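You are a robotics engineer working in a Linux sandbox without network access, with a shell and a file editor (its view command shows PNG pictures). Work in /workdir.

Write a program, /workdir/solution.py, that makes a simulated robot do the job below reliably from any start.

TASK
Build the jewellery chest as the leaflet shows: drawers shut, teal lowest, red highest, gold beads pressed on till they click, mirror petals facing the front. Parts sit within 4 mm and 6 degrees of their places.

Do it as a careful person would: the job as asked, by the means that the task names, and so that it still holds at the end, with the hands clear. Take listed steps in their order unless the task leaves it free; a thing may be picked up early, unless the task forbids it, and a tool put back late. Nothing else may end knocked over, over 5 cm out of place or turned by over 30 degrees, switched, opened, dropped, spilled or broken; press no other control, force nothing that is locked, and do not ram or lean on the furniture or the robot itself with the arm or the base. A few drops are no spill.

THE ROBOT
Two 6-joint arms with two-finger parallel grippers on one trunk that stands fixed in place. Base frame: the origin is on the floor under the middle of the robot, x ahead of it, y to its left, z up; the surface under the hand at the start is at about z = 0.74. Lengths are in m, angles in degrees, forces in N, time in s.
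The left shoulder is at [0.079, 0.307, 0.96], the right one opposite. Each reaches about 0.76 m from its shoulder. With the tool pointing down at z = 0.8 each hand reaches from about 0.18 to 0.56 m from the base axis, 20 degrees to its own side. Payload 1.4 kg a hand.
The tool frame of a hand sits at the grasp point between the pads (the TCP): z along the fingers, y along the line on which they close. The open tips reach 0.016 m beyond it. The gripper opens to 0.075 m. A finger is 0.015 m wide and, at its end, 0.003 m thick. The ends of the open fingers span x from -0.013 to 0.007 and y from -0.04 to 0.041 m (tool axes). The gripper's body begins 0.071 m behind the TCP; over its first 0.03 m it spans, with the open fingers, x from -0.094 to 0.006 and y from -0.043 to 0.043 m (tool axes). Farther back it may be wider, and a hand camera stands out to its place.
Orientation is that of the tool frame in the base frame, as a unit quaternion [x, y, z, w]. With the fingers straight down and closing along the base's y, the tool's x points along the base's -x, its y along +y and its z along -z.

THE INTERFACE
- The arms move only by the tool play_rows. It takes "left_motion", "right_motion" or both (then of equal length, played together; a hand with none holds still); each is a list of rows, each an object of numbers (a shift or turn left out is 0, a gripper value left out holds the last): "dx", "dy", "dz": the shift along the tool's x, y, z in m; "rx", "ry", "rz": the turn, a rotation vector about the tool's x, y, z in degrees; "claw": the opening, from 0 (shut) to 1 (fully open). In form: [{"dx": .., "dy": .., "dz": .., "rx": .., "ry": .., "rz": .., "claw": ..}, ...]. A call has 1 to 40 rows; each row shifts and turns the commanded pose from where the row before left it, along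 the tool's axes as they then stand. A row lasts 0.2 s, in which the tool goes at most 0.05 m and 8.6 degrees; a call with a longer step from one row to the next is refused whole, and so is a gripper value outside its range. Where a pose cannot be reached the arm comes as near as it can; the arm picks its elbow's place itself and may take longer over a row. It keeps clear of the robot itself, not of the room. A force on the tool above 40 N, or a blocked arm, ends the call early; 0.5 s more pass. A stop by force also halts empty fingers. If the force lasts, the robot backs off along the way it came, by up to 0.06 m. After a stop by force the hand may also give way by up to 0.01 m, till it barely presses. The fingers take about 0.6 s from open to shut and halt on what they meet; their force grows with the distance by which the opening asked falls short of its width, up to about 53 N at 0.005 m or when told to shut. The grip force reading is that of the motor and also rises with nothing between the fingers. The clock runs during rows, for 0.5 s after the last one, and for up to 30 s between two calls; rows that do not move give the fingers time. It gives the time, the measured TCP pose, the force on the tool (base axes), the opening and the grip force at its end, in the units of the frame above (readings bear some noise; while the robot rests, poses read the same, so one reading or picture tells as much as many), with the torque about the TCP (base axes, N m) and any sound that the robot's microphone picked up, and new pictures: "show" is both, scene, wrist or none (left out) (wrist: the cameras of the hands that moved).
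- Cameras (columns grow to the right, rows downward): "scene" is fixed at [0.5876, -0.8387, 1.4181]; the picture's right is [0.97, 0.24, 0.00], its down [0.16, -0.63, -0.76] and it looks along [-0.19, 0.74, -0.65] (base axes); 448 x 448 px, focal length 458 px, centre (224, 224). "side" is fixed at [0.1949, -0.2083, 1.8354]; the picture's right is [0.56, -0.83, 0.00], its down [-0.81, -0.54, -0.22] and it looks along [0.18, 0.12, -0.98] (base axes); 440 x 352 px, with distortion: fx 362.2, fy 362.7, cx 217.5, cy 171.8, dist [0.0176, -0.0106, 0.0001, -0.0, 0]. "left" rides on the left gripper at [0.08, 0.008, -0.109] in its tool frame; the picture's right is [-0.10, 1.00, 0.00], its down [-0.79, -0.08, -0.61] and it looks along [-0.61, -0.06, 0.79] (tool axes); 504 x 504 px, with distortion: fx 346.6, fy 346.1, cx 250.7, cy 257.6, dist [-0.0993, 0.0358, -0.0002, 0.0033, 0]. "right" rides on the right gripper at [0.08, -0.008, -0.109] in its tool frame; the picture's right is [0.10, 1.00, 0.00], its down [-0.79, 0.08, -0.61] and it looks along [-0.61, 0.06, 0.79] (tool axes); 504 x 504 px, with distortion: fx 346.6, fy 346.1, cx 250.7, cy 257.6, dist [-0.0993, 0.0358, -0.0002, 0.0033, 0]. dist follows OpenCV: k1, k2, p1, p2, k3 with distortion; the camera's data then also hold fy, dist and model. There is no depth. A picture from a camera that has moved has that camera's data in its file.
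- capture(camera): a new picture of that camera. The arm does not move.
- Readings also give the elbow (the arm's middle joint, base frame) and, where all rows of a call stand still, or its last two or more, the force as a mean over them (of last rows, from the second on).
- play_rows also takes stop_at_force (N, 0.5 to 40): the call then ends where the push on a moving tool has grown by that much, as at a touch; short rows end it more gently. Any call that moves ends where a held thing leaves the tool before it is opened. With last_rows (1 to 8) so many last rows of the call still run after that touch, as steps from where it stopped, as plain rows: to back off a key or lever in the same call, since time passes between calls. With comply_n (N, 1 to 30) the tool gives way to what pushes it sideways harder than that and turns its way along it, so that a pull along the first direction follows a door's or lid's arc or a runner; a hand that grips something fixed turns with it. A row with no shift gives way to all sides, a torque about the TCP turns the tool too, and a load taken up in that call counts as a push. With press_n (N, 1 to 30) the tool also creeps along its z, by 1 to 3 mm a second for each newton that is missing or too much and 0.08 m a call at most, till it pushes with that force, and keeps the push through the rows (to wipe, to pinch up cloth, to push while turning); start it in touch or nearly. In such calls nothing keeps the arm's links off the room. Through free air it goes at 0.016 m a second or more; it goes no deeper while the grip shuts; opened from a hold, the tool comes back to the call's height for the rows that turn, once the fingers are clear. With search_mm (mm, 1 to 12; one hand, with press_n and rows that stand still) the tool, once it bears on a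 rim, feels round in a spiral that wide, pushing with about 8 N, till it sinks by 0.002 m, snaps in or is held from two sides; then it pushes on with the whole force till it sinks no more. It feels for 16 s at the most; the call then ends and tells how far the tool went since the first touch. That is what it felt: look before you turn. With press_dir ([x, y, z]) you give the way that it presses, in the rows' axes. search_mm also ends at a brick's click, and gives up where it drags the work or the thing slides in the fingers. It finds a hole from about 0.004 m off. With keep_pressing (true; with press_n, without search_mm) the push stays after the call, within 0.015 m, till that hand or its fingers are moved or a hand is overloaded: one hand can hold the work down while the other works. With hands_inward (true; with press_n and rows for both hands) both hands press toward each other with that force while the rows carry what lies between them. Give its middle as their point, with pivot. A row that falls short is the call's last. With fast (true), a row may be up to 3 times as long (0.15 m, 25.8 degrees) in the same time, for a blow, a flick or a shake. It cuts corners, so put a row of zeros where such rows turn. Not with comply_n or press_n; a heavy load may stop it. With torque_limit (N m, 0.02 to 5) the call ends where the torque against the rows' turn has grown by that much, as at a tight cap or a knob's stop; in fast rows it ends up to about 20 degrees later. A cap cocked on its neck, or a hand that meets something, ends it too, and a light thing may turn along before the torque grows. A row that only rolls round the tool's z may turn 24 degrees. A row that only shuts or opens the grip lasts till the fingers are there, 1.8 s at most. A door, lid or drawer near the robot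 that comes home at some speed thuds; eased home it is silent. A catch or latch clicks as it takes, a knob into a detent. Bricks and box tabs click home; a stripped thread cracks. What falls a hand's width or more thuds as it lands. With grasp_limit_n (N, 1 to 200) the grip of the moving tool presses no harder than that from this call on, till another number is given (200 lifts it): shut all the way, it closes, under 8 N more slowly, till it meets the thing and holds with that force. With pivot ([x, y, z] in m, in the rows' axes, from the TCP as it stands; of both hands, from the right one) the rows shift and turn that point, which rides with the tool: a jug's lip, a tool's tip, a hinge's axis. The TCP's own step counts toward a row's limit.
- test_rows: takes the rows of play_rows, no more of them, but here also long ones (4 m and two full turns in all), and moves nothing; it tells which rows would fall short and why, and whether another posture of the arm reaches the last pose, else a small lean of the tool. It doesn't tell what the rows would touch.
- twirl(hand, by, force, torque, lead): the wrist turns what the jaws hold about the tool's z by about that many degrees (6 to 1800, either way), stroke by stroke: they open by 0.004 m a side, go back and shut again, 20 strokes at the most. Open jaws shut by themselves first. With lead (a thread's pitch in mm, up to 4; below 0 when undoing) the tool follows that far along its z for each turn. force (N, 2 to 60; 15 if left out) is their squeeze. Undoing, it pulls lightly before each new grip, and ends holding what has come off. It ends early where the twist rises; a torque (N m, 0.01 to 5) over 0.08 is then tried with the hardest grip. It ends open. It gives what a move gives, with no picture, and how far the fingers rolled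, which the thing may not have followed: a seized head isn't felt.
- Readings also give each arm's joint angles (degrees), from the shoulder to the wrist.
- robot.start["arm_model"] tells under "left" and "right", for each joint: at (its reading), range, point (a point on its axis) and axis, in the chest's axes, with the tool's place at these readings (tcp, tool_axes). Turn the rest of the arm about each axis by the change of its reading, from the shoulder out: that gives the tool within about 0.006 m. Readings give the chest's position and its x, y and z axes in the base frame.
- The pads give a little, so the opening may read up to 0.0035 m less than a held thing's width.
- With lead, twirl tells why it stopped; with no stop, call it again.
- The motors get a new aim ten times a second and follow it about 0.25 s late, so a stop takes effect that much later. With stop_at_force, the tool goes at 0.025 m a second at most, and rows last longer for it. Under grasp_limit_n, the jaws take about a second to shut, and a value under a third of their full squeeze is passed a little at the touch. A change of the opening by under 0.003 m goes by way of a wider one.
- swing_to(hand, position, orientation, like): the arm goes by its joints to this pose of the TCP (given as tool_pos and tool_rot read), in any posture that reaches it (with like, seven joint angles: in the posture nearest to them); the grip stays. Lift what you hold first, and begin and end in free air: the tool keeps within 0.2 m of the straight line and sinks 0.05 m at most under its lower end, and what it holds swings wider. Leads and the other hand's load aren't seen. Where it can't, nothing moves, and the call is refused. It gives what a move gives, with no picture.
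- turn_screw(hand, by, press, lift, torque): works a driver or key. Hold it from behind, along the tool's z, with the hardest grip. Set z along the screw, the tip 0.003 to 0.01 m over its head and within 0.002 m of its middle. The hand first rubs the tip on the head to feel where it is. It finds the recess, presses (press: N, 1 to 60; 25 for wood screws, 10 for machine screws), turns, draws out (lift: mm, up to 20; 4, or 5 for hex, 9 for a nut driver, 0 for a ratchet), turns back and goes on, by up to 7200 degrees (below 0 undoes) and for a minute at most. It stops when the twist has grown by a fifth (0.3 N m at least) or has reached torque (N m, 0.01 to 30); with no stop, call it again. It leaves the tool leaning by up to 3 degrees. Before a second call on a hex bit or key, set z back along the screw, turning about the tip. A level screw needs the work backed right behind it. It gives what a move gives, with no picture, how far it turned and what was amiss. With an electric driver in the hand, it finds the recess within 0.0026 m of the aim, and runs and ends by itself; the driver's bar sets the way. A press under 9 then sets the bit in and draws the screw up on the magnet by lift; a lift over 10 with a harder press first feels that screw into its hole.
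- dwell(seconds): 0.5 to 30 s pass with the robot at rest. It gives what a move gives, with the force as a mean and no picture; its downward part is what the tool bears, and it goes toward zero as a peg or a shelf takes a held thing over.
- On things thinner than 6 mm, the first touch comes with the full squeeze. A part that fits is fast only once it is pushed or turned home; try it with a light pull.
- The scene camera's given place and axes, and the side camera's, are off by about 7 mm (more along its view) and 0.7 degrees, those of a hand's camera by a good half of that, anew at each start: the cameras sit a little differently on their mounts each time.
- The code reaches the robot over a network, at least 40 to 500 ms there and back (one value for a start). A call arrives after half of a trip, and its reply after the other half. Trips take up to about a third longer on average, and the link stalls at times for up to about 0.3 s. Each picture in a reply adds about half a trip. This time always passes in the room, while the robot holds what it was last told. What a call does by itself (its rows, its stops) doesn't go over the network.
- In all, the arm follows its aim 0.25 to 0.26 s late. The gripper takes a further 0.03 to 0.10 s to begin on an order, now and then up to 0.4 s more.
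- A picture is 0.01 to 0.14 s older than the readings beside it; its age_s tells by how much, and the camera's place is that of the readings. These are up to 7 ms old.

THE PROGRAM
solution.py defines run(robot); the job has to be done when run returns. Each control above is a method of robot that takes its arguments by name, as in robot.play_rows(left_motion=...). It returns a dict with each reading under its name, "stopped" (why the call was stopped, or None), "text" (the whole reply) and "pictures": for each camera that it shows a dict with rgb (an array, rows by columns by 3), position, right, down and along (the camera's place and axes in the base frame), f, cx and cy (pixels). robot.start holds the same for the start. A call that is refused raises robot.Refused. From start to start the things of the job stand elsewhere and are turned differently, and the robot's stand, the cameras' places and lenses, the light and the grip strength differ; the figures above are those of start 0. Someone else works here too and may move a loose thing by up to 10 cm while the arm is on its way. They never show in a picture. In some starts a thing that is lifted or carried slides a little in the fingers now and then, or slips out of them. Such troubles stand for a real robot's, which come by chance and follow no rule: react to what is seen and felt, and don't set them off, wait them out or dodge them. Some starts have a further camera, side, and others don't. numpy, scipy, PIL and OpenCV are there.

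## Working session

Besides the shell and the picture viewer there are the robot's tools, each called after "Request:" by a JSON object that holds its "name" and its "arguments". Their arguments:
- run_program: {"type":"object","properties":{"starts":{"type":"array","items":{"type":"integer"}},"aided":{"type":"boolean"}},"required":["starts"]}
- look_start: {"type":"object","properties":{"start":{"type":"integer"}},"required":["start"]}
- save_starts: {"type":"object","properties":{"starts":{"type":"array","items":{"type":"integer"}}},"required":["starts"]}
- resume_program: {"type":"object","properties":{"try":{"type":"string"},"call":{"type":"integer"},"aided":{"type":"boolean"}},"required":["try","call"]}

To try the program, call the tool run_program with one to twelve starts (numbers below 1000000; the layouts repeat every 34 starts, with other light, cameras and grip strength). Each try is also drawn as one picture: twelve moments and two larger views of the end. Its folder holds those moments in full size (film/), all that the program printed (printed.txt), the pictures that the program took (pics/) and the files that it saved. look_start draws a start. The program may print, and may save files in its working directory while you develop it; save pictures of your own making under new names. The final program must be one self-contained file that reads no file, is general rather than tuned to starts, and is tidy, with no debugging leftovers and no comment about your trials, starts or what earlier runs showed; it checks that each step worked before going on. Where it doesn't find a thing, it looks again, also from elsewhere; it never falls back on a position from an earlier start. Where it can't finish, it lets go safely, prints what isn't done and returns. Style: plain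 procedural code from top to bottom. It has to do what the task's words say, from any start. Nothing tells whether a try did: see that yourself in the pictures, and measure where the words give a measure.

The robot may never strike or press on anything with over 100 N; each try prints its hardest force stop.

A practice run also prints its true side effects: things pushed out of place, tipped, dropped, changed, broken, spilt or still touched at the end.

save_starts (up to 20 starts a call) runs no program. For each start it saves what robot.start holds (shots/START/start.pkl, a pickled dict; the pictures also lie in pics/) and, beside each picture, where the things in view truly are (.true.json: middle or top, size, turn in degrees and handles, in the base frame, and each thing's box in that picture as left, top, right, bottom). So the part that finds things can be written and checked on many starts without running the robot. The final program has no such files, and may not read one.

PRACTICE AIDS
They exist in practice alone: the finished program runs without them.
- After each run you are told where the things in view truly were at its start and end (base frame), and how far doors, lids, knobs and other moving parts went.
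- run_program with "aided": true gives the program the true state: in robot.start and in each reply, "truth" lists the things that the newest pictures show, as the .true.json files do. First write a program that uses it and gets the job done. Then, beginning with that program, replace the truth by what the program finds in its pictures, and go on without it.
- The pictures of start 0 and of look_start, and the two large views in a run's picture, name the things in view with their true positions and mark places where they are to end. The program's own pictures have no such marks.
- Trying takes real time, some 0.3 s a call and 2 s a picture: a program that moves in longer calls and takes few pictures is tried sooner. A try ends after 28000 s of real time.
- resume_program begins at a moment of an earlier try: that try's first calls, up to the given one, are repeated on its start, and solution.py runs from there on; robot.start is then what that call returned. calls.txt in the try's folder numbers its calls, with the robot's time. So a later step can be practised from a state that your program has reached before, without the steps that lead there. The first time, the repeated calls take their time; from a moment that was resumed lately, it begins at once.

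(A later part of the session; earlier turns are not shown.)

```bash
cd /workdir && cat src/f_move.py src/g_look.py
```

```text
# ---------------------------------------------------------------- the state of the work

def new_world(robot):
    """A part's pose is in the work frame, or in the tool frame of the hand that holds it.

    A part that is "known" is kept clear of; it is "sure" once it has been seen there."""
    world = {"robot": robot, "chance": np.random.default_rng(0), "snapped": False, "watcher": None,
             "arms": {hand: new_arm(robot.start, hand) for hand in HANDS},
             "parts": {name: {"kind": kind, "shape": SHAPES[kind], "pose": part_pose(place, yaw), "holder": None,
                              "known": name in LAYOUT, "sure": name in ("jig", "plinth"), "fallen": False, "tried": []}
                       for name, (kind, place, yaw) in {**LAYOUT, **STREWN}.items()}}
    note(world, robot.start)
    for arm in world["arms"].values():
        arm.update(aim=arm["q"], stray=True, barred=[], bias=np.zeros(6), local=np.eye(4), board=pose((500, 0, 748)))
    return world


def note(world, reply):
    world["reply"] = reply
    on, off = (reply.get("text", "").rfind(sound) for sound in ("snap", "pop"))
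    if on != off:
        world["snapped"] = on > off
    for hand, arm in world["arms"].items():
        arm["q"], arm["gap"] = joints_for(arm["foot"], read_pose(reply, hand)), 1000 * reply[hand + "_finger_gap"]
    return reply


def tool_at(arm, q=None):
    """The tool's true pose in the work frame at joint angles as read, by default the present ones."""
    q = arm["q"] if q is None else q
    return forward(arm["local"] @ true_base(arm), q + bend_of(arm, q))[0]


def joints_to(arm, T):
    """The joint readings at which the tool truly is at T."""
    q = joints_for(arm["local"] @ true_base(arm), T)
    return q - bend_of(arm, q - bend_of(arm, q))


def joint_margin(arm, q):
    """Degrees to the nearest joint limit, by the readings or truly, or to a wrist too near the first axis."""
    margins = [np.minimum(each - LIMITS[:, 0], LIMITS[:, 1] - each).min(-1) for each in (q, q + bend_of(arm, q))]
    return np.min(margins + [(reach_of(q) - 110) / 5], 0)


def pose_of(world, name):
    part = world["parts"][name]
    return part["pose"] if part["holder"] is None else tool_at(world["arms"][part["holder"]]) @ part["pose"]


def held_by(world, hand):
    return [name for name, part in world["parts"].items() if part["holder"] == hand]


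def part_bodies(world, but=()):
    return [(part["shape"], pose_of(world, name)) for name, part in world["parts"].items() if part["known"] and name not in but]


def between_arms(world):
    return np.mean([true_base(arm)[:3, 3] for arm in world["arms"].values()], 0)


def obstacles(world, but=()):
    return [(TABLE, np.eye(4)), (TRUNK, pose(between_arms(world)))] + part_bodies(world, but)


def hand_bodies(T, gap):
    return [(PALM, T)] + [(FINGERS[side], T @ pose(Y * side * gap / 2)) for side in (-1, 1)] + [(MOUNT, T)]


def arm_bodies(arm, q=None, gap=None, as_read=False):
    q = arm["q"] if q is None else q
    tool, links = forward(arm["foot"], q) if as_read else forward(arm["local"] @ true_base(arm), q + bend_of(arm, q))
    return hand_bodies(tool, arm["gap"] if gap is None else gap) + [(FOREARM, links[..., 2, :, :]), (WRIST, links[..., 3, :, :])]


def skin_of(bodies, stride=1):
    return np.concatenate([apply(T, shape["skin"][::stride]) for shape, T in bodies], -2)


def guarded(arm, q, enough, stride):
    """How far these postures are from where the robot's own guard, going by the readings, keeps the hand off its trunk."""
    tool, trunk = forward(arm["foot"], q)[0], [(TRUNK, pose(arm["foot"][:3, 3] * (1, 0, 1)))]
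    return np.min([clearance(apply(tool, shape["skin"][::2 * stride]), trunk, enough + margin).min(-1) - margin
                   for shape, margin in ((PALM, 18), (MOUNT, 8))], 0)


def room(arm, q, gap, bodies, load=(), enough=30, stride=1):
    """How clear of the bodies the arm and its load stay, for each of these postures; a stride makes it a quick guess."""
    own = arm_bodies(arm, q, gap)
    tool, corners = own[0][1], np.vstack([apply(T, shape["corners"]) for shape, T in bodies])[::stride]
    spare = [clearance(skin_of(own + [(shape, tool @ T) for shape, T in load], stride), bodies, enough).min(-1),
             clearance(apply(inverse(tool), corners), hand_bodies(np.eye(4), gap) + list(load), enough).min(-1)]
    return np.min(spare + [guarded(arm, q, enough, stride) for shape, _ in bodies if shape is TRUNK], 0)


def leeway(arm, q, other, other_q, enough=30, stride=1):
    """How far these postures are from where the robot's own guard, going by the readings, parts the arms."""
    own, others = arm_bodies(arm, q, as_read=True), arm_bodies(other, other_q, as_read=True)
    return np.minimum(clearance(skin_of(own, stride), others[4:], enough + 15).min(-1),
                      clearance(skin_of(own[4:], stride), others[:3], enough + 15).min(-1)) - 15


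def free_room(world, hand, q, gap, **fineness):
    """How clear of everything, the other arm included, this arm and what it holds stay."""
    arm, other, held = world["arms"][hand], world["arms"][OTHER[hand]], held_by(world, hand)
    load = [(world["parts"][name]["shape"], world["parts"][name]["pose"]) for name in held]
    return np.min([room(arm, q, gap, obstacles(world, held) + arm_bodies(other), load, **fineness),
                   leeway(arm, q, other, other["q"], **fineness), reach_of(q) - 100], 0)


# ---------------------------------------------------------------- moving

# By this much each joint's command has to lead before the joint follows.  An arm's "aim" is its
# command in joint angles, and its "bias" the lead that it needs besides, against its weight.
# Postures from which the robot would not go on are "barred".
FRICTION = np.array([0.2, 0.5, 0.6, 0.6, 0.4, 0.4])


def paced(arm, corners, speed):
    """Joint angles row by row along a path in joint space, easing in and out; speed in mm a row, for all legs or for each."""
    dense = np.vstack([np.linspace(a, b, 12, endpoint=False) for a, b in zip(corners[:-1], corners[1:])] + [corners[-1]])
    poses = forward(arm["foot"], dense)[0]
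    steps = difference(poses[1:], poses[:-1])
    spans = np.maximum(length(steps[:, :3]), 5.5 * length(steps[:, 3:])).reshape(-1, 12)
    rows = np.r_[0, np.cumsum(spans / np.reshape(speed, (-1, 1)) + 1e-9)]
    count = int(np.ceil(rows[-1])) + (2 if rows[-1] > 2 else 0)
    shares = np.cumsum(np.minimum(np.minimum(np.arange(count), np.arange(count)[::-1]) + 1, 3))
    return np.stack([np.interp(shares / shares[-1] * rows[-1], rows, column) for column in dense.T], 1)


def play(world, hand, aims, claw=None, **options):
    """Commands these joint angles, one a row.  Tells whether all rows were played."""
    arm = world["arms"][hand]
    for first in range(0, len(aims), 40):
        chunk = np.array(aims[first:first + 40])
        poses = forward(arm["foot"], np.vstack([arm["aim"], chunk]))[0]
        rows = [dict(zip(("dx", "dy", "dz", "rx", "ry", "rz"), map(float, np.r_[step[:3, 3] / 1000, turn_of(step)])))
                for step in inverse(poses[:-1]) @ poses[1:]]
        if claw is not None:
            rows[0]["claw"] = float(np.clip(claw / 75, 0, 1))
        try:
            reply = note(world, world["robot"].play_rows(**{hand + "_motion": rows}, **options))
        except world["robot"].Refused:
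            return False
        if reply["stopped"] or "short by" in reply["text"]:
            arm["aim"], arm["stray"] = arm["q"] + (0 if "measured one" in reply["text"] else arm["bias"]), True
            if "short by" in reply["text"]:
                arm["barred"].append(arm["q"])
            return False
        arm["aim"] = chunk[-1]
    return True


def set_claw(world, hand, gap):
    play(world, hand, [world["arms"][hand]["aim"]] * 3, gap)


def resync(world, hand):
    """Sets the commanded pose anew to where the hand is; for free air only."""
    arm = world["arms"][hand]
    T = forward(arm["foot"], arm["q"])[0]
    try:
        reply = world["robot"].swing_to(hand=hand, position=(T[:3, 3] / 1000).tolist(), like=world["reply"][hand + "_joint angles"],
                                        orientation=Rotation.from_matrix(T[:3, :3]).as_quat().tolist())
    except world["robot"].Refused:
        return
    arm["aim"], arm["stray"] = arm["q"], False
    note(world, reply)


def glide(world, hand, T, speed=10):
    """Moves the tool straight to T, leading each joint by its friction."""
    arm = world["arms"][hand]
    way = joints_to(arm, nudged(tool_at(arm), np.linspace(0, 1, 7)[:, None] * difference(T, tool_at(arm))))
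    lead = arm["bias"] + FRICTION * np.clip(np.diff(way, axis=0) / 0.02, -1, 1)
    return play(world, hand, paced(arm, np.vstack([arm["aim"], way[0] + lead[0], way[1:] + lead]), speed))


def stroke(world, hand, T, way, back):
    """Draws back from T and comes forward along the way, so that each joint stops from a known side."""
    arm = world["arms"][hand]
    start, end = joints_to(arm, np.stack([shifted(T, -back * way), T]))
    lead = FRICTION * np.where(end - start > -0.02, 1, -1)
    drawn = paced(arm, np.array([arm["aim"], start + arm["bias"] - 1.8 * lead]), 14)
    forth = np.linspace(start, end, 2 + int(back / 6)) + arm["bias"] + lead
    return play(world, hand, np.vstack([drawn, drawn[-1], forth]))


def arrive(world, hand, T, way, back, within):
    """Strokes up to T until the tool stops that near it, learning the arm's bias meanwhile.  Backs off if blocked."""
    arm = world["arms"][hand]
    bias = arm["bias"]
    for gain, blocked in ((1.0, 15), (0.7, 7), (0.6, 6), (0.5, 6), (0.5, 6)):
        if not stroke(world, hand, T, way, back):
            return False
        miss = difference(tool_at(arm), T)
        if length(miss[:3]) > blocked:
            arm["bias"] = 0.7 * bias
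            glide(world, hand, shifted(tool_at(arm), -back * way))
            return False
        close = length(miss[:3]) < within and length(miss[3:]) < 0.8
        arm["bias"] = arm["bias"] + (0.5 if close else gain) * np.clip(joints_to(arm, T) - arm["q"], -2, 2)
        if close:
            break
    return length(miss[:3]) < 2 * within + 1


def creep(world, hand, corners):
    """Moves the tool slowly on, from the first of these poses, at which it has arrived, through the others."""
    arm = world["arms"][hand]
    way = joints_to(arm, corners)
    return play(world, hand, paced(arm, np.vstack([arm["aim"], arm["aim"] + way[1:] - (way[0] + arm["q"]) / 2]), 2))


def within_limits(q):
    return np.clip(q, LIMITS[:, 0] + 5, LIMITS[:, 1] - 5)


def way_out(world, hand, q, gap):
    """Postures that lead from this one, in short steps, away from what is near."""
    arm, way, spare = world["arms"][hand], [q], free_room(world, hand, q[None], gap, enough=70, stride=2)[0]
    while spare < 55 and len(way) < 8:
        shifts = max(20, 0.8 * spare) * unit(world["chance"].normal(size=(30, 3)) + 0.3 * Z)
        tried = within_limits(joints_to(arm, shifted(tool_at(arm, way[-1]), shifts)))
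        found = free_room(world, hand, tried, gap, enough=70, stride=3)
        best = np.argmax(found + 0.15 * shifts[:, 2])
        if found[best] < spare - 3:
            break
        way, spare = way + [tried[best]], found[best]
    return np.array(way)


def detour(world, hand, ends, gap):
    """Corners of a way between two postures that keeps well clear of things."""
    out, back = (way_out(world, hand, q, gap) for q in ends)
    sizes = np.linspace(0, 40, 36)
    swerves = sizes[:, None] * (world["chance"].normal(size=(36, 6)) * (0.3, 0.5, 0.6, 0.6, 0.3, 0.3) + (0, -0.8, 0.2, 0.4, 0, 0))
    middles = within_limits(np.linspace(out[-1], back[-1], 6)[[1, 4], None] + swerves)
    ways = np.vstack([np.linspace(out[-1], middles[0], 6)[1:], np.linspace(*middles, 10)[1:-1], np.linspace(middles[1], back[-1], 6)[:-1]])
    best = np.argmax(free_room(world, hand, ways, gap, enough=55, stride=7).min(0) - sizes / 3)
    return np.vstack([out, middles[:, best], back[::-1]])


def travel(world, hand, goal, claw=None):
    """Takes the arm through free air to these joint angles, the more slowly the nearer it comes to things."""
    arm = world["arms"][hand]
    gap, ends = max(arm["gap"], claw or 0), np.array([arm["q"], goal])
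    for wanted, growth in ((45, 0.3), (30, 0.15), (25, 0.1), (18, 0.05), (12, 0.03), (10, 0.02), (8, 0.01), (8, 0.01)):
        way = np.vstack([ends[0], paced(arm, ends if wanted > 40 else detour(world, hand, ends, gap), 14)])
        spare = free_room(world, hand, way, gap, enough=75, stride=2)
        from_ends = length(tool_at(arm, way)[:, None, :3, 3] - tool_at(arm, ends)[:, :3, 3])
        at_ends = spare[[0, -1]] - np.clip(0.35 * spare[[0, -1]], 1.5, 6)
        if (spare > np.minimum(wanted, (at_ends + growth * from_ends).min(1))).all():
            break
    else:
        return False
    if arm["stray"] and spare[0] > 15:
        resync(world, hand)
    arm["local"] = np.eye(4)
    speed = np.clip(ndimage.minimum_filter1d(spare, 3)[1:] / 1.7 - 2, 6, 42)
    rows = paced(arm, np.vstack([arm["aim"], way[1:] + arm["bias"]]), speed)
    return play(world, hand, np.vstack([rows, rows[-1]]), claw)


def park(world, hand):
    rest = np.array([20 if hand == "left" else -20, -15, 0, 75, 0, 0.0])
    return np.abs(world["arms"][hand]["q"] - rest).max() < 4 or travel(world, hand, rest)


def make_way(world, hand, postures):
    """Parks the other arm unless it is well out of this one's way to the postures."""
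    arm, other = world["arms"][hand], world["arms"][OTHER[hand]]
    way = np.vstack([np.linspace(arm["q"], postures[0], 9), postures])
    load = [(world["parts"][name]["shape"], world["parts"][name]["pose"]) for name in held_by(world, hand)]
    spare = np.minimum(room(arm, way, 75, arm_bodies(other), load, 50, 2), leeway(arm, way, other, other["q"], 50, 2))
    return (spare[:3].min() > spare[0] - 3 and spare[3:].min() > 45) or park(world, OTHER[hand])


# ---------------------------------------------------------------- looking

LOCAL_DOUBT = np.diag([0.8, 0.8, 0.5, 0.1, 0.1, 0.15]) ** 2


def add_tones(world, view, ground):
    """How like each of the kit's colours each pixel is, judged against the colour of the board."""
    if ground is not None:
        world[view["camera"] + " ground"] = ground
    tone = view["log"] - world.get(view["camera"] + " ground", np.median(view["log"], (0, 1))).astype(np.float32)
    light, warm, green = tone.mean(2), tone[..., 0] - tone[..., 2], tone[..., 1] - tone[..., ::2].mean(2)
    plain = ramp(np.abs(green - 0.03), 0.17, 0.11)
    card, grey = plain * ramp(warm, 0.28, 0.42), plain * ramp(light + 2.5 * warm, 0.12, 0.32) * ramp(warm, 0.42, 0.28)
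    mottle = cv2.medianBlur(np.abs(light - cv2.GaussianBlur(light, (0, 0), 2)), 5)
    view["like"] = {"card": card, "marble": grey, "faced": card + grey,
                    "mirror": np.maximum(grey, plain * ramp(warm, 0.42, 0.28) * ramp(cv2.blur(mottle, (7, 7)), 0.025, 0.045)),
                    "white": ramp(light, 0.15, 0.4) * ramp(warm, 0.5, 0.35),
                    "gold": ramp(warm, 0.65, 0.82) * ramp(green, 0.08, 0.17),
                    "teal": ramp(green - warm, 0.18, 0.32) * ramp(green, 0.05, 0.11),
                    "purple": ramp(green, -0.09, -0.18) * ramp(warm, 0.35, 0.2),
                    "red": ramp(green, -0.1, -0.2) * ramp(warm, 0.25, 0.4)}


def ramp(values, low, high):
    return np.clip((values - low) / (high - low), 0, 1)


def silhouette(view, bodies):
    """A picture that is 1 where the bodies show."""
    image = np.zeros(view["rgb"].shape[:2], np.float32)
    for shape, T in bodies:
        for piece in shape["pieces"]:
            corners = apply(T, piece)
            if ((corners - view["pose"][:3, 3]) @ view["pose"][:3, 2]).min() > 5:
                outline = cv2.convexHull(np.rint(8 * pixels_of(view, corners).clip(-3000, 3000)).astype(np.int32))
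                cv2.fillConvexPoly(image, outline, 1, shift=3)
    return image


def on_board(view, pixels, margin):
    """Where these pixels' rays meet the plane of the board, and whether that is on the board."""
    rays, eye = rays_of(view, pixels) @ view["pose"][:3, :3].T, view["pose"][:3, 3]
    spots = eye + rays * eye[2] / np.maximum(-rays[:, 2:], 0.01)
    return spots, (np.abs(spots[:, :2] - BOARD_MIDDLE) - margin < BOARD_HALF).all(1)


def whole_squares(view, spread):
    """The shift of the camera by whole squares that puts the plinth and its jig where they show."""
    white, wood = view["like"]["white"], view["like"]["card"]
    plinth, jig = (SHAPES[name]["faces"][SHAPES[name]["faces"][:, 1, 2] > 0.9, 0] for name in ("plinth", "jig"))
    around = np.array([[x, y, 0] for x in range(-95, 100, 6) for y in range(-100, 101, 6) if abs(x + 3) > 78 or abs(y) > 80], float)
    reach = np.arange(-np.ceil(3 * spread / GRID), np.ceil(3 * spread / GRID) + 1) * GRID
    shifts = np.array([[x, y, 0] for x in reach for y in reach])
    free = 1 - silhouette(view, view["hand"])
    scores = np.zeros(len(shifts))
    for points, image in ((plinth, white), (jig[np.abs(jig[:, 1]) < 80], wood), (around, 1 - np.maximum(white, wood))):
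        pixels = pixels_of(view, points - shifts[:, None])
        seen = in_picture(view, pixels) * sample(free, pixels)
        scores += (seen * (2 * sample(image, pixels) - 1)).mean(1)
    second, best = np.argsort(scores)[-2:]
    return shifts[best] if scores[best] > 0.8 and scores[best] > scores[second] + 0.3 else None


def place_view(world, view, T):
    """Takes T for the camera's pose, and with that for the pose of its hand."""
    arm = world["arms"][view["camera"]]
    arm["local"] = T @ inverse(true_camera(arm, arm["q"])[0])
    view.update(pose=T, hand=hand_bodies(tool_at(arm), arm["gap"])[:3])


def screens_in(world, view, but=()):
    return view["hand"] + arm_bodies(world["arms"][OTHER[view["camera"]]]) + part_bodies(world, but)


def look(world, hand):
    """A picture from this hand, placed by the board's grid; what that shows corrects the arm's model."""
    arm = world["arms"][hand]
    view = new_view(world["robot"].capture(camera=hand)["pictures"][hand])
    camera, A = true_camera(arm, arm["q"])
    view.update(camera=hand, placed=False, doubt=A @ arm["doubt"] @ A.T + LOCAL_DOUBT)
    place_view(world, view, arm["local"] @ camera)
    spread = np.sqrt(np.diag(view["doubt"]))
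    pixels, normals = pale_lines(view)
    spots, keep = on_board(view, pixels, 2 * spread[:2])
    keep[keep] = ~hidden(spots[keep], view["pose"][:3, 3], screens_in(world, view) if spread[:2].max() < 10 else view["hand"], 1.0)
    pixels, normals = pixels[keep], normals[keep]
    found = grid_fit(view, pixels, normals, view["pose"], (max(2, spread[2]), max(0.4, spread[3:].max())))
    add_tones(world, view, np.median(sample(view["log"], pixels + 3.5 * normals), 0) if found else None)
    if found and spread[:2].max() > 4:
        place_view(world, view, found[0])
        shift = whole_squares(view, spread[:2].max())
        found = None if shift is None else (shifted(found[0], shift), found[1])
        place_view(world, view, camera)
    if found:
        seen, weight = found[0], found[1] / 4 + 1e-6 * np.eye(6)
        view["miss"] = miss = difference(seen, camera)
        if miss @ np.linalg.solve(np.linalg.inv(weight) + view["doubt"], miss) < 120:
            arm["sightings"].append((arm["q"], seen, np.linalg.inv(np.linalg.inv(weight) + LOCAL_DOUBT)))
            learn_errors(arm)
            view.update(placed=True, doubt=np.linalg.inv(weight + np.linalg.inv(view["doubt"])))
            place_view(world, view, nudged(camera, view["doubt"] @ weight @ miss))
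    return view


def viewpoint(world, hand, targets, heading=None, steep=55, distance=190, but=(), wanted=22, athwart=np.zeros(3), along=None):
    """Joint angles from which this hand's camera sees each group of points, as nearly as wished.

    It may be wished to look athwart one direction and along another, either way."""
    arm, targets = world["arms"][hand], np.array(targets, float, ndmin=3)
    middle, base = targets.mean((0, 1)), true_base(arm)[:3, 3]
    natural = np.degrees(np.arctan2(middle[1] - base[1], middle[0] - base[0]))
    azimuth, elevation, far, aside, above = world["chance"].uniform((-110, 0, 0, -25, 0), (110, 88, 0.8, 25, 26), (6000, 5)).T
    azimuth, towards = natural + azimuth, (turn((natural + azimuth)[:, None] * Z) @ turn(elevation[:, None] * Y))[..., 0]
    tools = pose(R=hand_turn(azimuth + aside, 52 + above - elevation))
    eyes = middle - distance * np.exp(far)[:, None] * towards
    tools = shifted(tools, eyes - (tools @ arm["camera"])[:, :3, 3])
    q, seen = joints_to(arm, tools), apply(inverse(tools @ arm["camera"])[:, None], targets)
    across, down = np.moveaxis(seen[..., :2] / seen[..., 2:], -1, 0)
    in_view = (np.abs(across) < np.where(down < -0.13, 0.68, 0.24)) & (down > -0.68) & (down < 0.4)
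    cost = (abs(azimuth - (natural if heading is None else heading)) / 40 + abs(elevation - steep) / 25 + 4 * far + abs(above - 14) / 30
            + 6 * (towards @ athwart) ** 2 + np.maximum(12 - joint_margin(arm, q), 0) / 8)
    if along is not None:
        cost += 8 * np.maximum(0.7 - np.abs(towards @ along), 0)
    least = cost + 10 * (1 - in_view.mean(2)).sum(1)
    usable = np.nonzero(joint_margin(arm, q) > 2)[0]
    usable, screens = usable[np.argsort(least[usable])][:3000], part_bodies(world, but) + arm_bodies(world["arms"][OTHER[hand]])
    best = np.inf, None
    for batch in np.split(usable, range(100, len(usable), 100)):
        if len(batch) == 0 or least[batch[0]] > best[0] - 3 * len(targets):
            break
        for i in batch[free_room(world, hand, q[batch], 75, enough=wanted + 5, stride=7) > wanted + 2][:30]:
            shows = in_view[i] & ~hidden(targets.reshape(-1, 3), eyes[i], screens, -0.5).reshape(in_view[i].shape)
            total = cost[i] + 10 * (1 - shows.mean(1)).sum()
            if total < best[0] and free_room(world, hand, q[[i]], 75)[0] > wanted:
                best = total, q[i]
    return best[1]


def outline_near(world, names, spot):
    """Some points on these parts' edges, mostly near the spot."""
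    points = np.vstack([apply(pose_of(world, name), world["parts"][name]["shape"]["edges"][:, 0]) for name in names])
    near = np.exp(-length(points - spot) / 30)
    return world["chance"].choice(points, 30, p=near / near.sum())


def look_at(world, hand, targets, **wishes):
    goal = viewpoint(world, hand, targets, **wishes)
    return look(world, hand) if goal is not None and travel(world, hand, goal, claw=75) else None
```

```bash
cd /workdir && cat src/b_arm.py src/i_find.py src/j_survey.py
```

```text
# ---------------------------------------------------------------- the arms and their errors

# Joint angles count from the posture with the upper arm upright and the forearm and the fingers
# pointing ahead.  LINKS leads from each joint to the next in that posture, and last to the TCP.
AXES = np.array([Z, Y, Y, Y, Z, X])
LINKS = np.array([[20, 0, 0], [0, 0, 264], [245, 0, 60], [74, 0, 0], [0, 0, 0], [166.3, 0, -44]])
TOOL = turn(Y * 90)
# The elbow is kept well bent: nearly straight, it is not where its reading says.
LIMITS = np.array([[-140, 140], [-88, 118], [-54, 85], [-88, 88], [-88, 88], [-118, 118]])
STRAIGHT_ELBOW = -76.2

# What is learnt about an arm from its camera's pictures, with its spread before the first one:
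# joint offsets, sag per N m, place and tilt of the arm's base, and the camera's seat on the hand.
OFFSET, SAG, BASE, SEAT = slice(0, 6), slice(6, 12), slice(12, 18), slice(18, 24)
USUAL_ERROR = np.r_[np.zeros(6), 0, 0.04, 0.08, 0.3, 1.0, 0, np.zeros(12)]
ERROR_SPREAD = np.r_[0.7, 0.8, 0.8, 3.5, 2, 3, 0.001, 0.04, 0.06, 0.3, 0.5, 0.001,
                     80, 100, 8, 0.5, 1.0, 1.5, 4, 4, 4, 0.4, 0.4, 0.4]


def new_arm(start, hand):
    chest = pose(1000 * np.array(start["chest position"]), np.array(start["chest axes"], float).T)
    foot = apply(chest, 1000 * np.array(start["arm_model"][hand]["point"][0]) * [1, 1, 0])
    reading = read_pose(start, hand)
    return {"name": hand, "foot": pose(foot, turn(turn_of(chest))), "board": np.eye(4),
            "camera": inverse(reading) @ given_pose(start["pictures"][hand]),
            "error": USUAL_ERROR.copy(), "usual": USUAL_ERROR.copy(), "doubt": np.diag(ERROR_SPREAD ** 2),
            "spread": ERROR_SPREAD.copy(), "sightings": []}


def read_pose(reply, hand):
    return pose(1000 * np.array(reply[hand + "_tool_pos"]), Rotation.from_quat(reply[hand + "_tool_rot"]).as_matrix())


def given_pose(picture):
    axes = np.array([picture["right"], picture["down"], picture["along"]], float).T
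    return pose(1000 * np.array(picture["position"], float), turn(turn_of(axes)))


def forward(base, q):
    """Tool pose at joint angles q, and the pose of each link with its origin in its joint."""
    turns, T, links = pose(R=turn(np.asarray(q)[..., None] * AXES)), base, []
    for i in range(6):
        links.append(T @ turns[..., i, :, :])
        T = links[-1] @ pose(LINKS[i])
    return T @ pose(R=TOOL), np.stack(links, -3)


def joints_for(base, T):
    """Joint angles for a tool pose.  Beyond reach the elbow's angle goes on past straight."""
    T = inverse(base) @ T @ pose(R=TOOL.T) @ pose(-LINKS[5])
    x, y, z = np.moveaxis(T[..., :3, 3], -1, 0)
    swivel = np.degrees(np.arctan2(y, x))
    R = turn(-swivel[..., None] * Z) @ T[..., :3, :3]
    dip, side = np.arctan2(-R[..., 2, 0], R[..., 0, 0]), np.arcsin(np.clip(R[..., 1, 0], -1, 1))
    roll = np.arctan2(-R[..., 1, 2], R[..., 1, 1])
    out, up = np.hypot(x, y) - LINKS[0, 0] - LINKS[3, 0] * np.cos(dip), z + LINKS[3, 0] * np.sin(dip)
    upper, fore = length(LINKS[1]), length(LINKS[2])
    cosine = (out ** 2 + up ** 2 - upper ** 2 - fore ** 2) / (2 * upper * fore)
    bend = np.arccos(np.clip(cosine, -1, 1))
    shoulder = np.degrees(np.arctan2(out, up) - np.arctan2(fore * np.sin(bend), upper + fore * np.cos(bend)))
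    elbow = np.degrees(bend) + STRAIGHT_ELBOW
    return np.stack([swivel, shoulder, elbow - 100 * np.maximum(cosine - 1, 0), np.degrees(dip) - shoulder - elbow,
                     np.degrees(side), np.degrees(roll)], -1)


def reach_of(q):
    """How far the wrist is from the first joint's axis.  Near that axis the arm moves erratically."""
    dips = np.radians(np.cumsum(q[..., 1:4], -1))
    return LINKS[0, 0] + np.cos(dips) @ LINKS[1:4, 0] + np.sin(dips) @ LINKS[1:4, 2]


def gravity_torques(q):
    tool, links = forward(np.eye(4), q)
    points, axes = links[..., :3, 3], (links[..., :3, :3] @ AXES[..., None])[..., 0]
    shares = np.array([[0, .5, .5, 0, 0, 0], [0, 0, .5, .5, 0, 0], [0, 0, 0, .3, .7, 0], [0, 0, 0, 0, 0, 1]])
    centres = np.concatenate([shares @ points, apply(tool, [[-40, 0, -90]])], -2)
    borne = np.triu(np.ones((6, 5)), -1) * 9.81 * np.array([1.3, 1.0, 0.4, 0.4, 0.6])
    return (axes * cross(borne @ centres - borne.sum(1)[:, None] * points, -Z)).sum(-1) / 1000


def true_base(arm):
    return inverse(arm["board"]) @ nudged(arm["foot"], arm["error"][BASE])


def bend_of(arm, q):
    """How far the joints truly are from their readings."""
    return arm["error"][OFFSET] + arm["error"][SAG] * gravity_torques(q)


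def camera_seat(arm):
    return nudged(np.eye(4), arm["error"][SEAT]) @ arm["camera"]


def twists(points, axes, at):
    """Shift of the point `at` and turn, per degree about each of the axes (as columns)."""
    return np.vstack([np.radians(cross(axes, at - points)).T, axes.T])


def true_camera(arm, q):
    """The camera's pose in the work frame at joint angles as read, and its slopes by the errors."""
    base = true_base(arm)
    tool, links = forward(base, q + bend_of(arm, q))
    camera = tool @ camera_seat(arm)
    by_joint = twists(links[:, :3, 3], (links[:, :3, :3] @ AXES[..., None])[..., 0], camera[:3, 3])
    outer = inverse(arm["board"])[:3, :3]
    by_base, by_seat = (np.hstack([np.vstack([R, 0 * R]), twists(T[None, :3, 3], R.T, camera[:3, 3])])
                        for T, R in ((base, outer), (tool, tool[:3, :3])))
    return camera, np.hstack([by_joint, by_joint * gravity_torques(q), by_base, by_seat])


def learn_errors(arm):
    """Fits the arm's errors to all sightings: camera poses found on the board, with their weights."""
    for _ in range(4):
        H = np.diag(arm["spread"] ** -2.0)
        g = H @ (arm["usual"] - arm["error"])
        for q, seen, weight in arm["sightings"]:
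            camera, A = true_camera(arm, q)
            miss = difference(seen, camera)
            trust = 1 / (1 + miss @ weight @ miss / 30) if len(arm["sightings"]) > 4 else 1
            H, g = H + trust * A.T @ weight @ A, g + trust * A.T @ weight @ miss
        step = np.linalg.solve(H, g)
        arm["error"] = arm["error"] + step
        if np.abs(step).max() < 0.2:
            break
    arm["doubt"] = np.linalg.inv(H)


# ---------------------------------------------------------------- finding parts

def spread_doubt(part, shift, height, tilt, spin):
    """A doubt about a part's pose; a bead's turn hardly shows, so it is left alone unless the bead may lie on its side."""
    turns = np.array([tilt, tilt, spin]) * ((0, 0, 3 * part["fallen"]) if part["kind"] == "bead" else 1)
    return np.diag(np.r_[shift, shift, height, turns] ** 2)


def resting_poses(shape):
    """The poses in which a shape lies steadily on the board, the upright one first."""
    if shape is SHAPES["bead"]:
        on_side = [pose(Z * 8.85, turn(Z * yaw) @ turn(Y * 90)) for yaw in range(0, 360, 30)]
        return [pose(Z * 7.5), pose(Z * 7.5, turn(Y * 180))] + on_side
    hull, centre, poses = ConvexHull(shape["corners"]), centre_of(shape), []
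    a, b, c = shape["corners"][hull.simplices.T]
    for plane in hull.equations[np.argsort(-length(cross(b - a, c - a)))]:
        height, R = -(plane[:3] @ centre + plane[3]), Rotation.align_vectors([-Z], [plane[:3]])[0].as_matrix()
        corners = (shape["corners"] - centre) @ R.T
        footing = corners[corners[:, 2] < 1 - height, :2]
        if -ConvexHull(footing, qhull_options="QJ").equations[:, 2].max() > 0.3 * height:
            if all(T[2, :3] @ R[2] < 0.995 for T in poses):
                poses.append(pose(Z * height - R @ centre, R))
    return sorted(poses, key=lambda T: -T[2, 2])


def colour_match(view, shape, poses, free):
    """For each pose: how well the faces' colours show in the picture's free parts, and how much of them is in view."""
    eyes = apply(inverse(poses), view["pose"][None, :3, 3])
    scores, shares, areas = [], [], []
    for colour in np.unique(shape["face colours"]):
        faces = shape["faces"][shape["face colours"] == colour]
        count, faces = len(faces), faces[np.random.default_rng(0).permutation(len(faces))[:90]]
        facing = np.maximum((unit(eyes - faces[:, 0]) * faces[:, 1]).sum(2), 0) + 1e-6
        if len(poses) == 1:
            facing = facing * ~hidden(faces[:, 0] + 0.3 * faces[:, 1], eyes[0, 0], [(shape, np.eye(4))], 0) + 1e-6
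        pixels = pixels_of(view, apply(poses, faces[:, 0]))
        seen = facing * in_picture(view, pixels) * sample(free, pixels)
        scores.append(((seen * sample(view["like"][colour], pixels)).sum(1) + 0.2 * (facing - seen).sum(1)) / facing.sum(1))
        shares.append(seen.sum(1) / facing.sum(1))
        areas.append(np.sqrt(count * facing.mean(1)))
    weights = np.array(areas) / np.sum(areas, 0)
    return np.prod((np.array(scores) + 0.002) ** weights, 0), (weights * shares).sum(0)


def search(world, view, name, middle):
    """Distinct poses on the board, around the middle, at which the part's colours show; the best few."""
    part, chance = world["parts"][name], np.random.default_rng(0)
    shape = part["shape"]
    free, size = 1 - silhouette(view, screens_in(world, view, [name])), length(shape["high"] - shape["low"])
    # The table around the board has the colour of card.
    rows, columns = np.nonzero(view["like"]["card"] > 0.3)
    free[rows, columns] *= on_board(view, np.c_[columns, rows], -3)[1]
    rows, columns = np.mgrid[:free.shape[0]:6, :free.shape[1]:6]
    on_table = on_board(view, np.c_[columns.ravel(), rows.ravel()], (40, 110 if name == "top" else 30))[1]
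    free *= cv2.resize(on_table.reshape(rows.shape).astype(np.float32), free.shape[::-1])
    step, yaws = min(size / 6, 14), np.arange(0, 360, 20 if size > 40 else 360)
    x, y, yaw = (each.ravel() for each in np.meshgrid(*[middle[k] + np.arange(-150, 151, step) for k in (0, 1)], yaws))
    places = np.c_[x, y, 0 * x, 0 * x, 0 * x, yaw]
    places = places[(x > -250) & (x < 115) & in_picture(view, pixels_of(view, places[:, :3]), -1.2 * size / 2)]
    found, rests = [], resting_poses(shape)[:None if part["fallen"] else 1]
    for rest in rests[:1 if part["kind"] == "bead" else None] if len(places) else []:
        rough = colour_match(view, shape, nudged(np.eye(4), places) @ rest, free)[0]
        for _ in range(4):
            best = places[[rough.argmax()]]
            rough[(length(places[:, :2] - best[0, :2]) < size / 2) & (np.cos(np.radians(places[:, 5] - best[0, 5])) > 0.5)] = 0
            for spread in (1, 0.5, 0.25):
                noise = spread * chance.normal(size=(300, 6)) * (step / 2, step / 2, 0, 0, 0, 10)
                tried = np.vstack([best, best[chance.integers(len(best), size=300)] + noise])
                scores = colour_match(view, shape, nudged(np.eye(4), tried) @ rest, free)[0]
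                best = tried[np.argsort(-scores)[:8]]
            found.append((scores.max(), nudged(np.eye(4), best[0]) @ rest))
    found = [T for score, T in sorted(found, key=lambda each: -each[0])[:8] if score > 0.4]
    if found and part["kind"] == "bead" and part["fallen"]:
        # Colour does not tell how a bead lies.
        return [shifted(rest, found[0][:3, 3] * (1, 1, 0)) for rest in rests]
    return found


def refit(world, view, name, doubt, T=None):
    """Fits a free part to the view.  Gives its pose, how well its edges and colours bear that out, and the share of it in view."""
    part, screens = world["parts"][name], screens_in(world, view, [name])
    T, support = fit_bodies([(view, screens)], [(part["shape"], part["pose"] if T is None else T)], doubt)
    colour, share = np.ravel(colour_match(view, part["shape"], T[None], 1 - silhouette(view, screens)))
    off_colour = share > 0.15 and colour - 0.2 * (1 - share) < 0.28 * share
    return T, support - off_colour * (0.3 if part["kind"] == "bead" else 0.15), share


def recognise(world, view, name, middle):
    """Looks in the view for a part, where it is taken to be and around the middle.  Tells whether it showed.

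    A part that turns up only partly in view is not yet sure.  One that has fallen may lie anyhow, and lean on things."""
    part, found = world["parts"][name], [(0, None, False)]
    if part["known"]:
        T, support, share = refit(world, view, name, spread_doubt(part, 2.5, 1, 1.5, 2))
        found = [(support - 0.1 * part["fallen"], T, share > 0.4 or not part["fallen"])]
    for guess in search(world, view, name, middle) if middle is not None and (found[0][0] < 0.75 or part["fallen"]) else []:
        for height, tilt, odds in ((0, 0, 0.05), (3, 7, 0.15)) if part["fallen"] else ((1.5, 2.5, 0.05),):
            T, support, share = refit(world, view, name, spread_doubt(part, 4, height, tilt, 5), guess)
            found.append((support - odds - max(0.5 - share, 0), T, share > 0.8))
    support, T, sure = max(found, key=lambda each: each[0])
    if support > 0.55:
        part.update(pose=T, known=True, sure=sure)
    return support > 0.55


def bore_shows(view, T):
    """Above zero if a bead's bore faces the camera and shows as a dark spot, below zero if it should but does not."""
    rings = apply(T, lathed([(0.5, -7.5), (5.4, -7.5)]))
    middle, rim = np.median(sample(view["log"], pixels_of(view, rings))[:, 0].reshape(2, -1), 1)
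    return (T[:3, 2] @ unit(T[:3, 3] - view["pose"][:3, 3]) > 0.3) * (min(rim - middle, 0.6) - 0.25)


def study_bead(world, hand, name):
    """Finds out how a fallen bead lies: from above by its outline, then from one end by its bore."""
    part, sights, wishes = world["parts"][name], [], {"steep": 85}
    for _ in range(2):
        view = look_at(world, hand, part["pose"][:3, 3] + box((-10, 10), (-10, 10), (0,)), distance=160, but=[name], **wishes)
        if view:
            sights.append((view, screens_in(world, view, [name])))
            fits = [fit_bodies(sights, [(part["shape"], shifted(rest, part["pose"][:3, 3] * (1, 1, 0)))], spread_doubt(part, 2, 0, 0, 4))
                    for rest in resting_poses(part["shape"])]
            part["pose"] = max(fits, key=lambda fit: fit[1] + sum(bore_shows(each, fit[0]) for each, _ in sights))[0]
        wishes = {"steep": 35, "along": part["pose"][:3, 2]} if abs(part["pose"][2, 2]) < 0.5 else {"steep": 45}


def find(world, name):
    """Looks for a part where it was last, then ever farther around, from changing sides.  Notes what else shows."""
    part = world["parts"][name]
    middle = (part["shape"]["low"] + part["shape"]["high"]) / 2
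    last = apply(part["pose"], middle)
    spots = sorted((np.array([x, y, 10.0]) for x in (-140, 20) for y in range(-420, 421, 140)), key=lambda spot: length(spot - last))
    glimpsed = False
    for count, spot in enumerate([last, last] + spots):
        spot = apply(part["pose"], middle) if glimpsed else spot
        targets = outline_near(world, [name], spot) if glimpsed else spot + box((-50, 0, 50), (-50, 0, 50), (0,))
        nearer = min(HANDS, key=lambda hand: length(true_base(world["arms"][hand])[:3, 3] - spot))
        for hand in (nearer, OTHER[nearer])[::-1 if count == 1 and not glimpsed else 1]:
            view = park(world, OTHER[hand]) and look_at(world, hand, targets, steep=60, distance=250, but=[name])
            if view:
                break
        part["fallen"] |= count > 4 and not glimpsed
        glimpsed = view and recognise(world, view, name, spot)
        if glimpsed and part["sure"]:
            for other, each in world["parts"].items():
                place = each["pose"][:3, 3]
                if not (each["sure"] or each["holder"]) and in_picture(view, pixels_of(view, place), 40):
                    recognise(world, view, other, None if each["known"] else place)
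            if part["kind"] == "bead" and part["fallen"]:
                study_bead(world, hand, name)
            return True
    part["known"] = False
    return False


# ---------------------------------------------------------------- getting one's bearings

def measure_seat(arm, picture):
    """Where the camera sits on the hand, from the open fingertips in its picture."""
    tips = new_shape([piece for side in (-1, 1) for piece in finger_pieces(side, arm["gap"])[:2]], step=1.5)
    tips.update({key: tips[key][tips["edges"][:, 0, 2] > -20] for key in ("edges", "edge colours")})
    view = dict(new_view(picture), pose=arm["camera"])
    T, support = fit_bodies([(view, [])], [(tips, np.eye(4))], np.diag([4.0, 4, 4, 0, 0, 0]) ** 2)
    if support > 0.45:
        arm["usual"][SEAT][:3] = arm["error"][SEAT][:3] = -T[:3, 3]
        arm["spread"][SEAT][:3] = 0.3


def survey(world):
    """Finds the board with each hand's camera, and takes a first measure of each arm's errors."""
    for hand in HANDS:
        measure_seat(world["arms"][hand], world["robot"].start["pictures"][hand])
        resync(world, hand)
    for hand in ("right", "left"):
        arm, other, side = world["arms"][hand], world["arms"][OTHER[hand]], 1 if hand == "left" else -1
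        park(world, OTHER[hand])
        for x, y in ((0, 0), (0, 120 * side), (-60, -100 * side), (60, 0), (-60, 220 * side)):
            if not arm["sightings"]:
                look_at(world, hand, (x, y, 22), steep=55, distance=330)
        if not arm["sightings"]:
            return False
        if not other["sightings"]:
            for k in (12, 13, 17):
                other["usual"][k] = other["error"][k] = arm["error"][k]
            other["spread"][12:14] = 20
            other["doubt"] = np.diag(other["spread"] ** 2)
        look_at(world, hand, (0, 0, 22), heading=-70 * side, steep=55, distance=230)
        look_at(world, hand, (0, 0, 22), heading=0, steep=40, distance=220)
    return True
```

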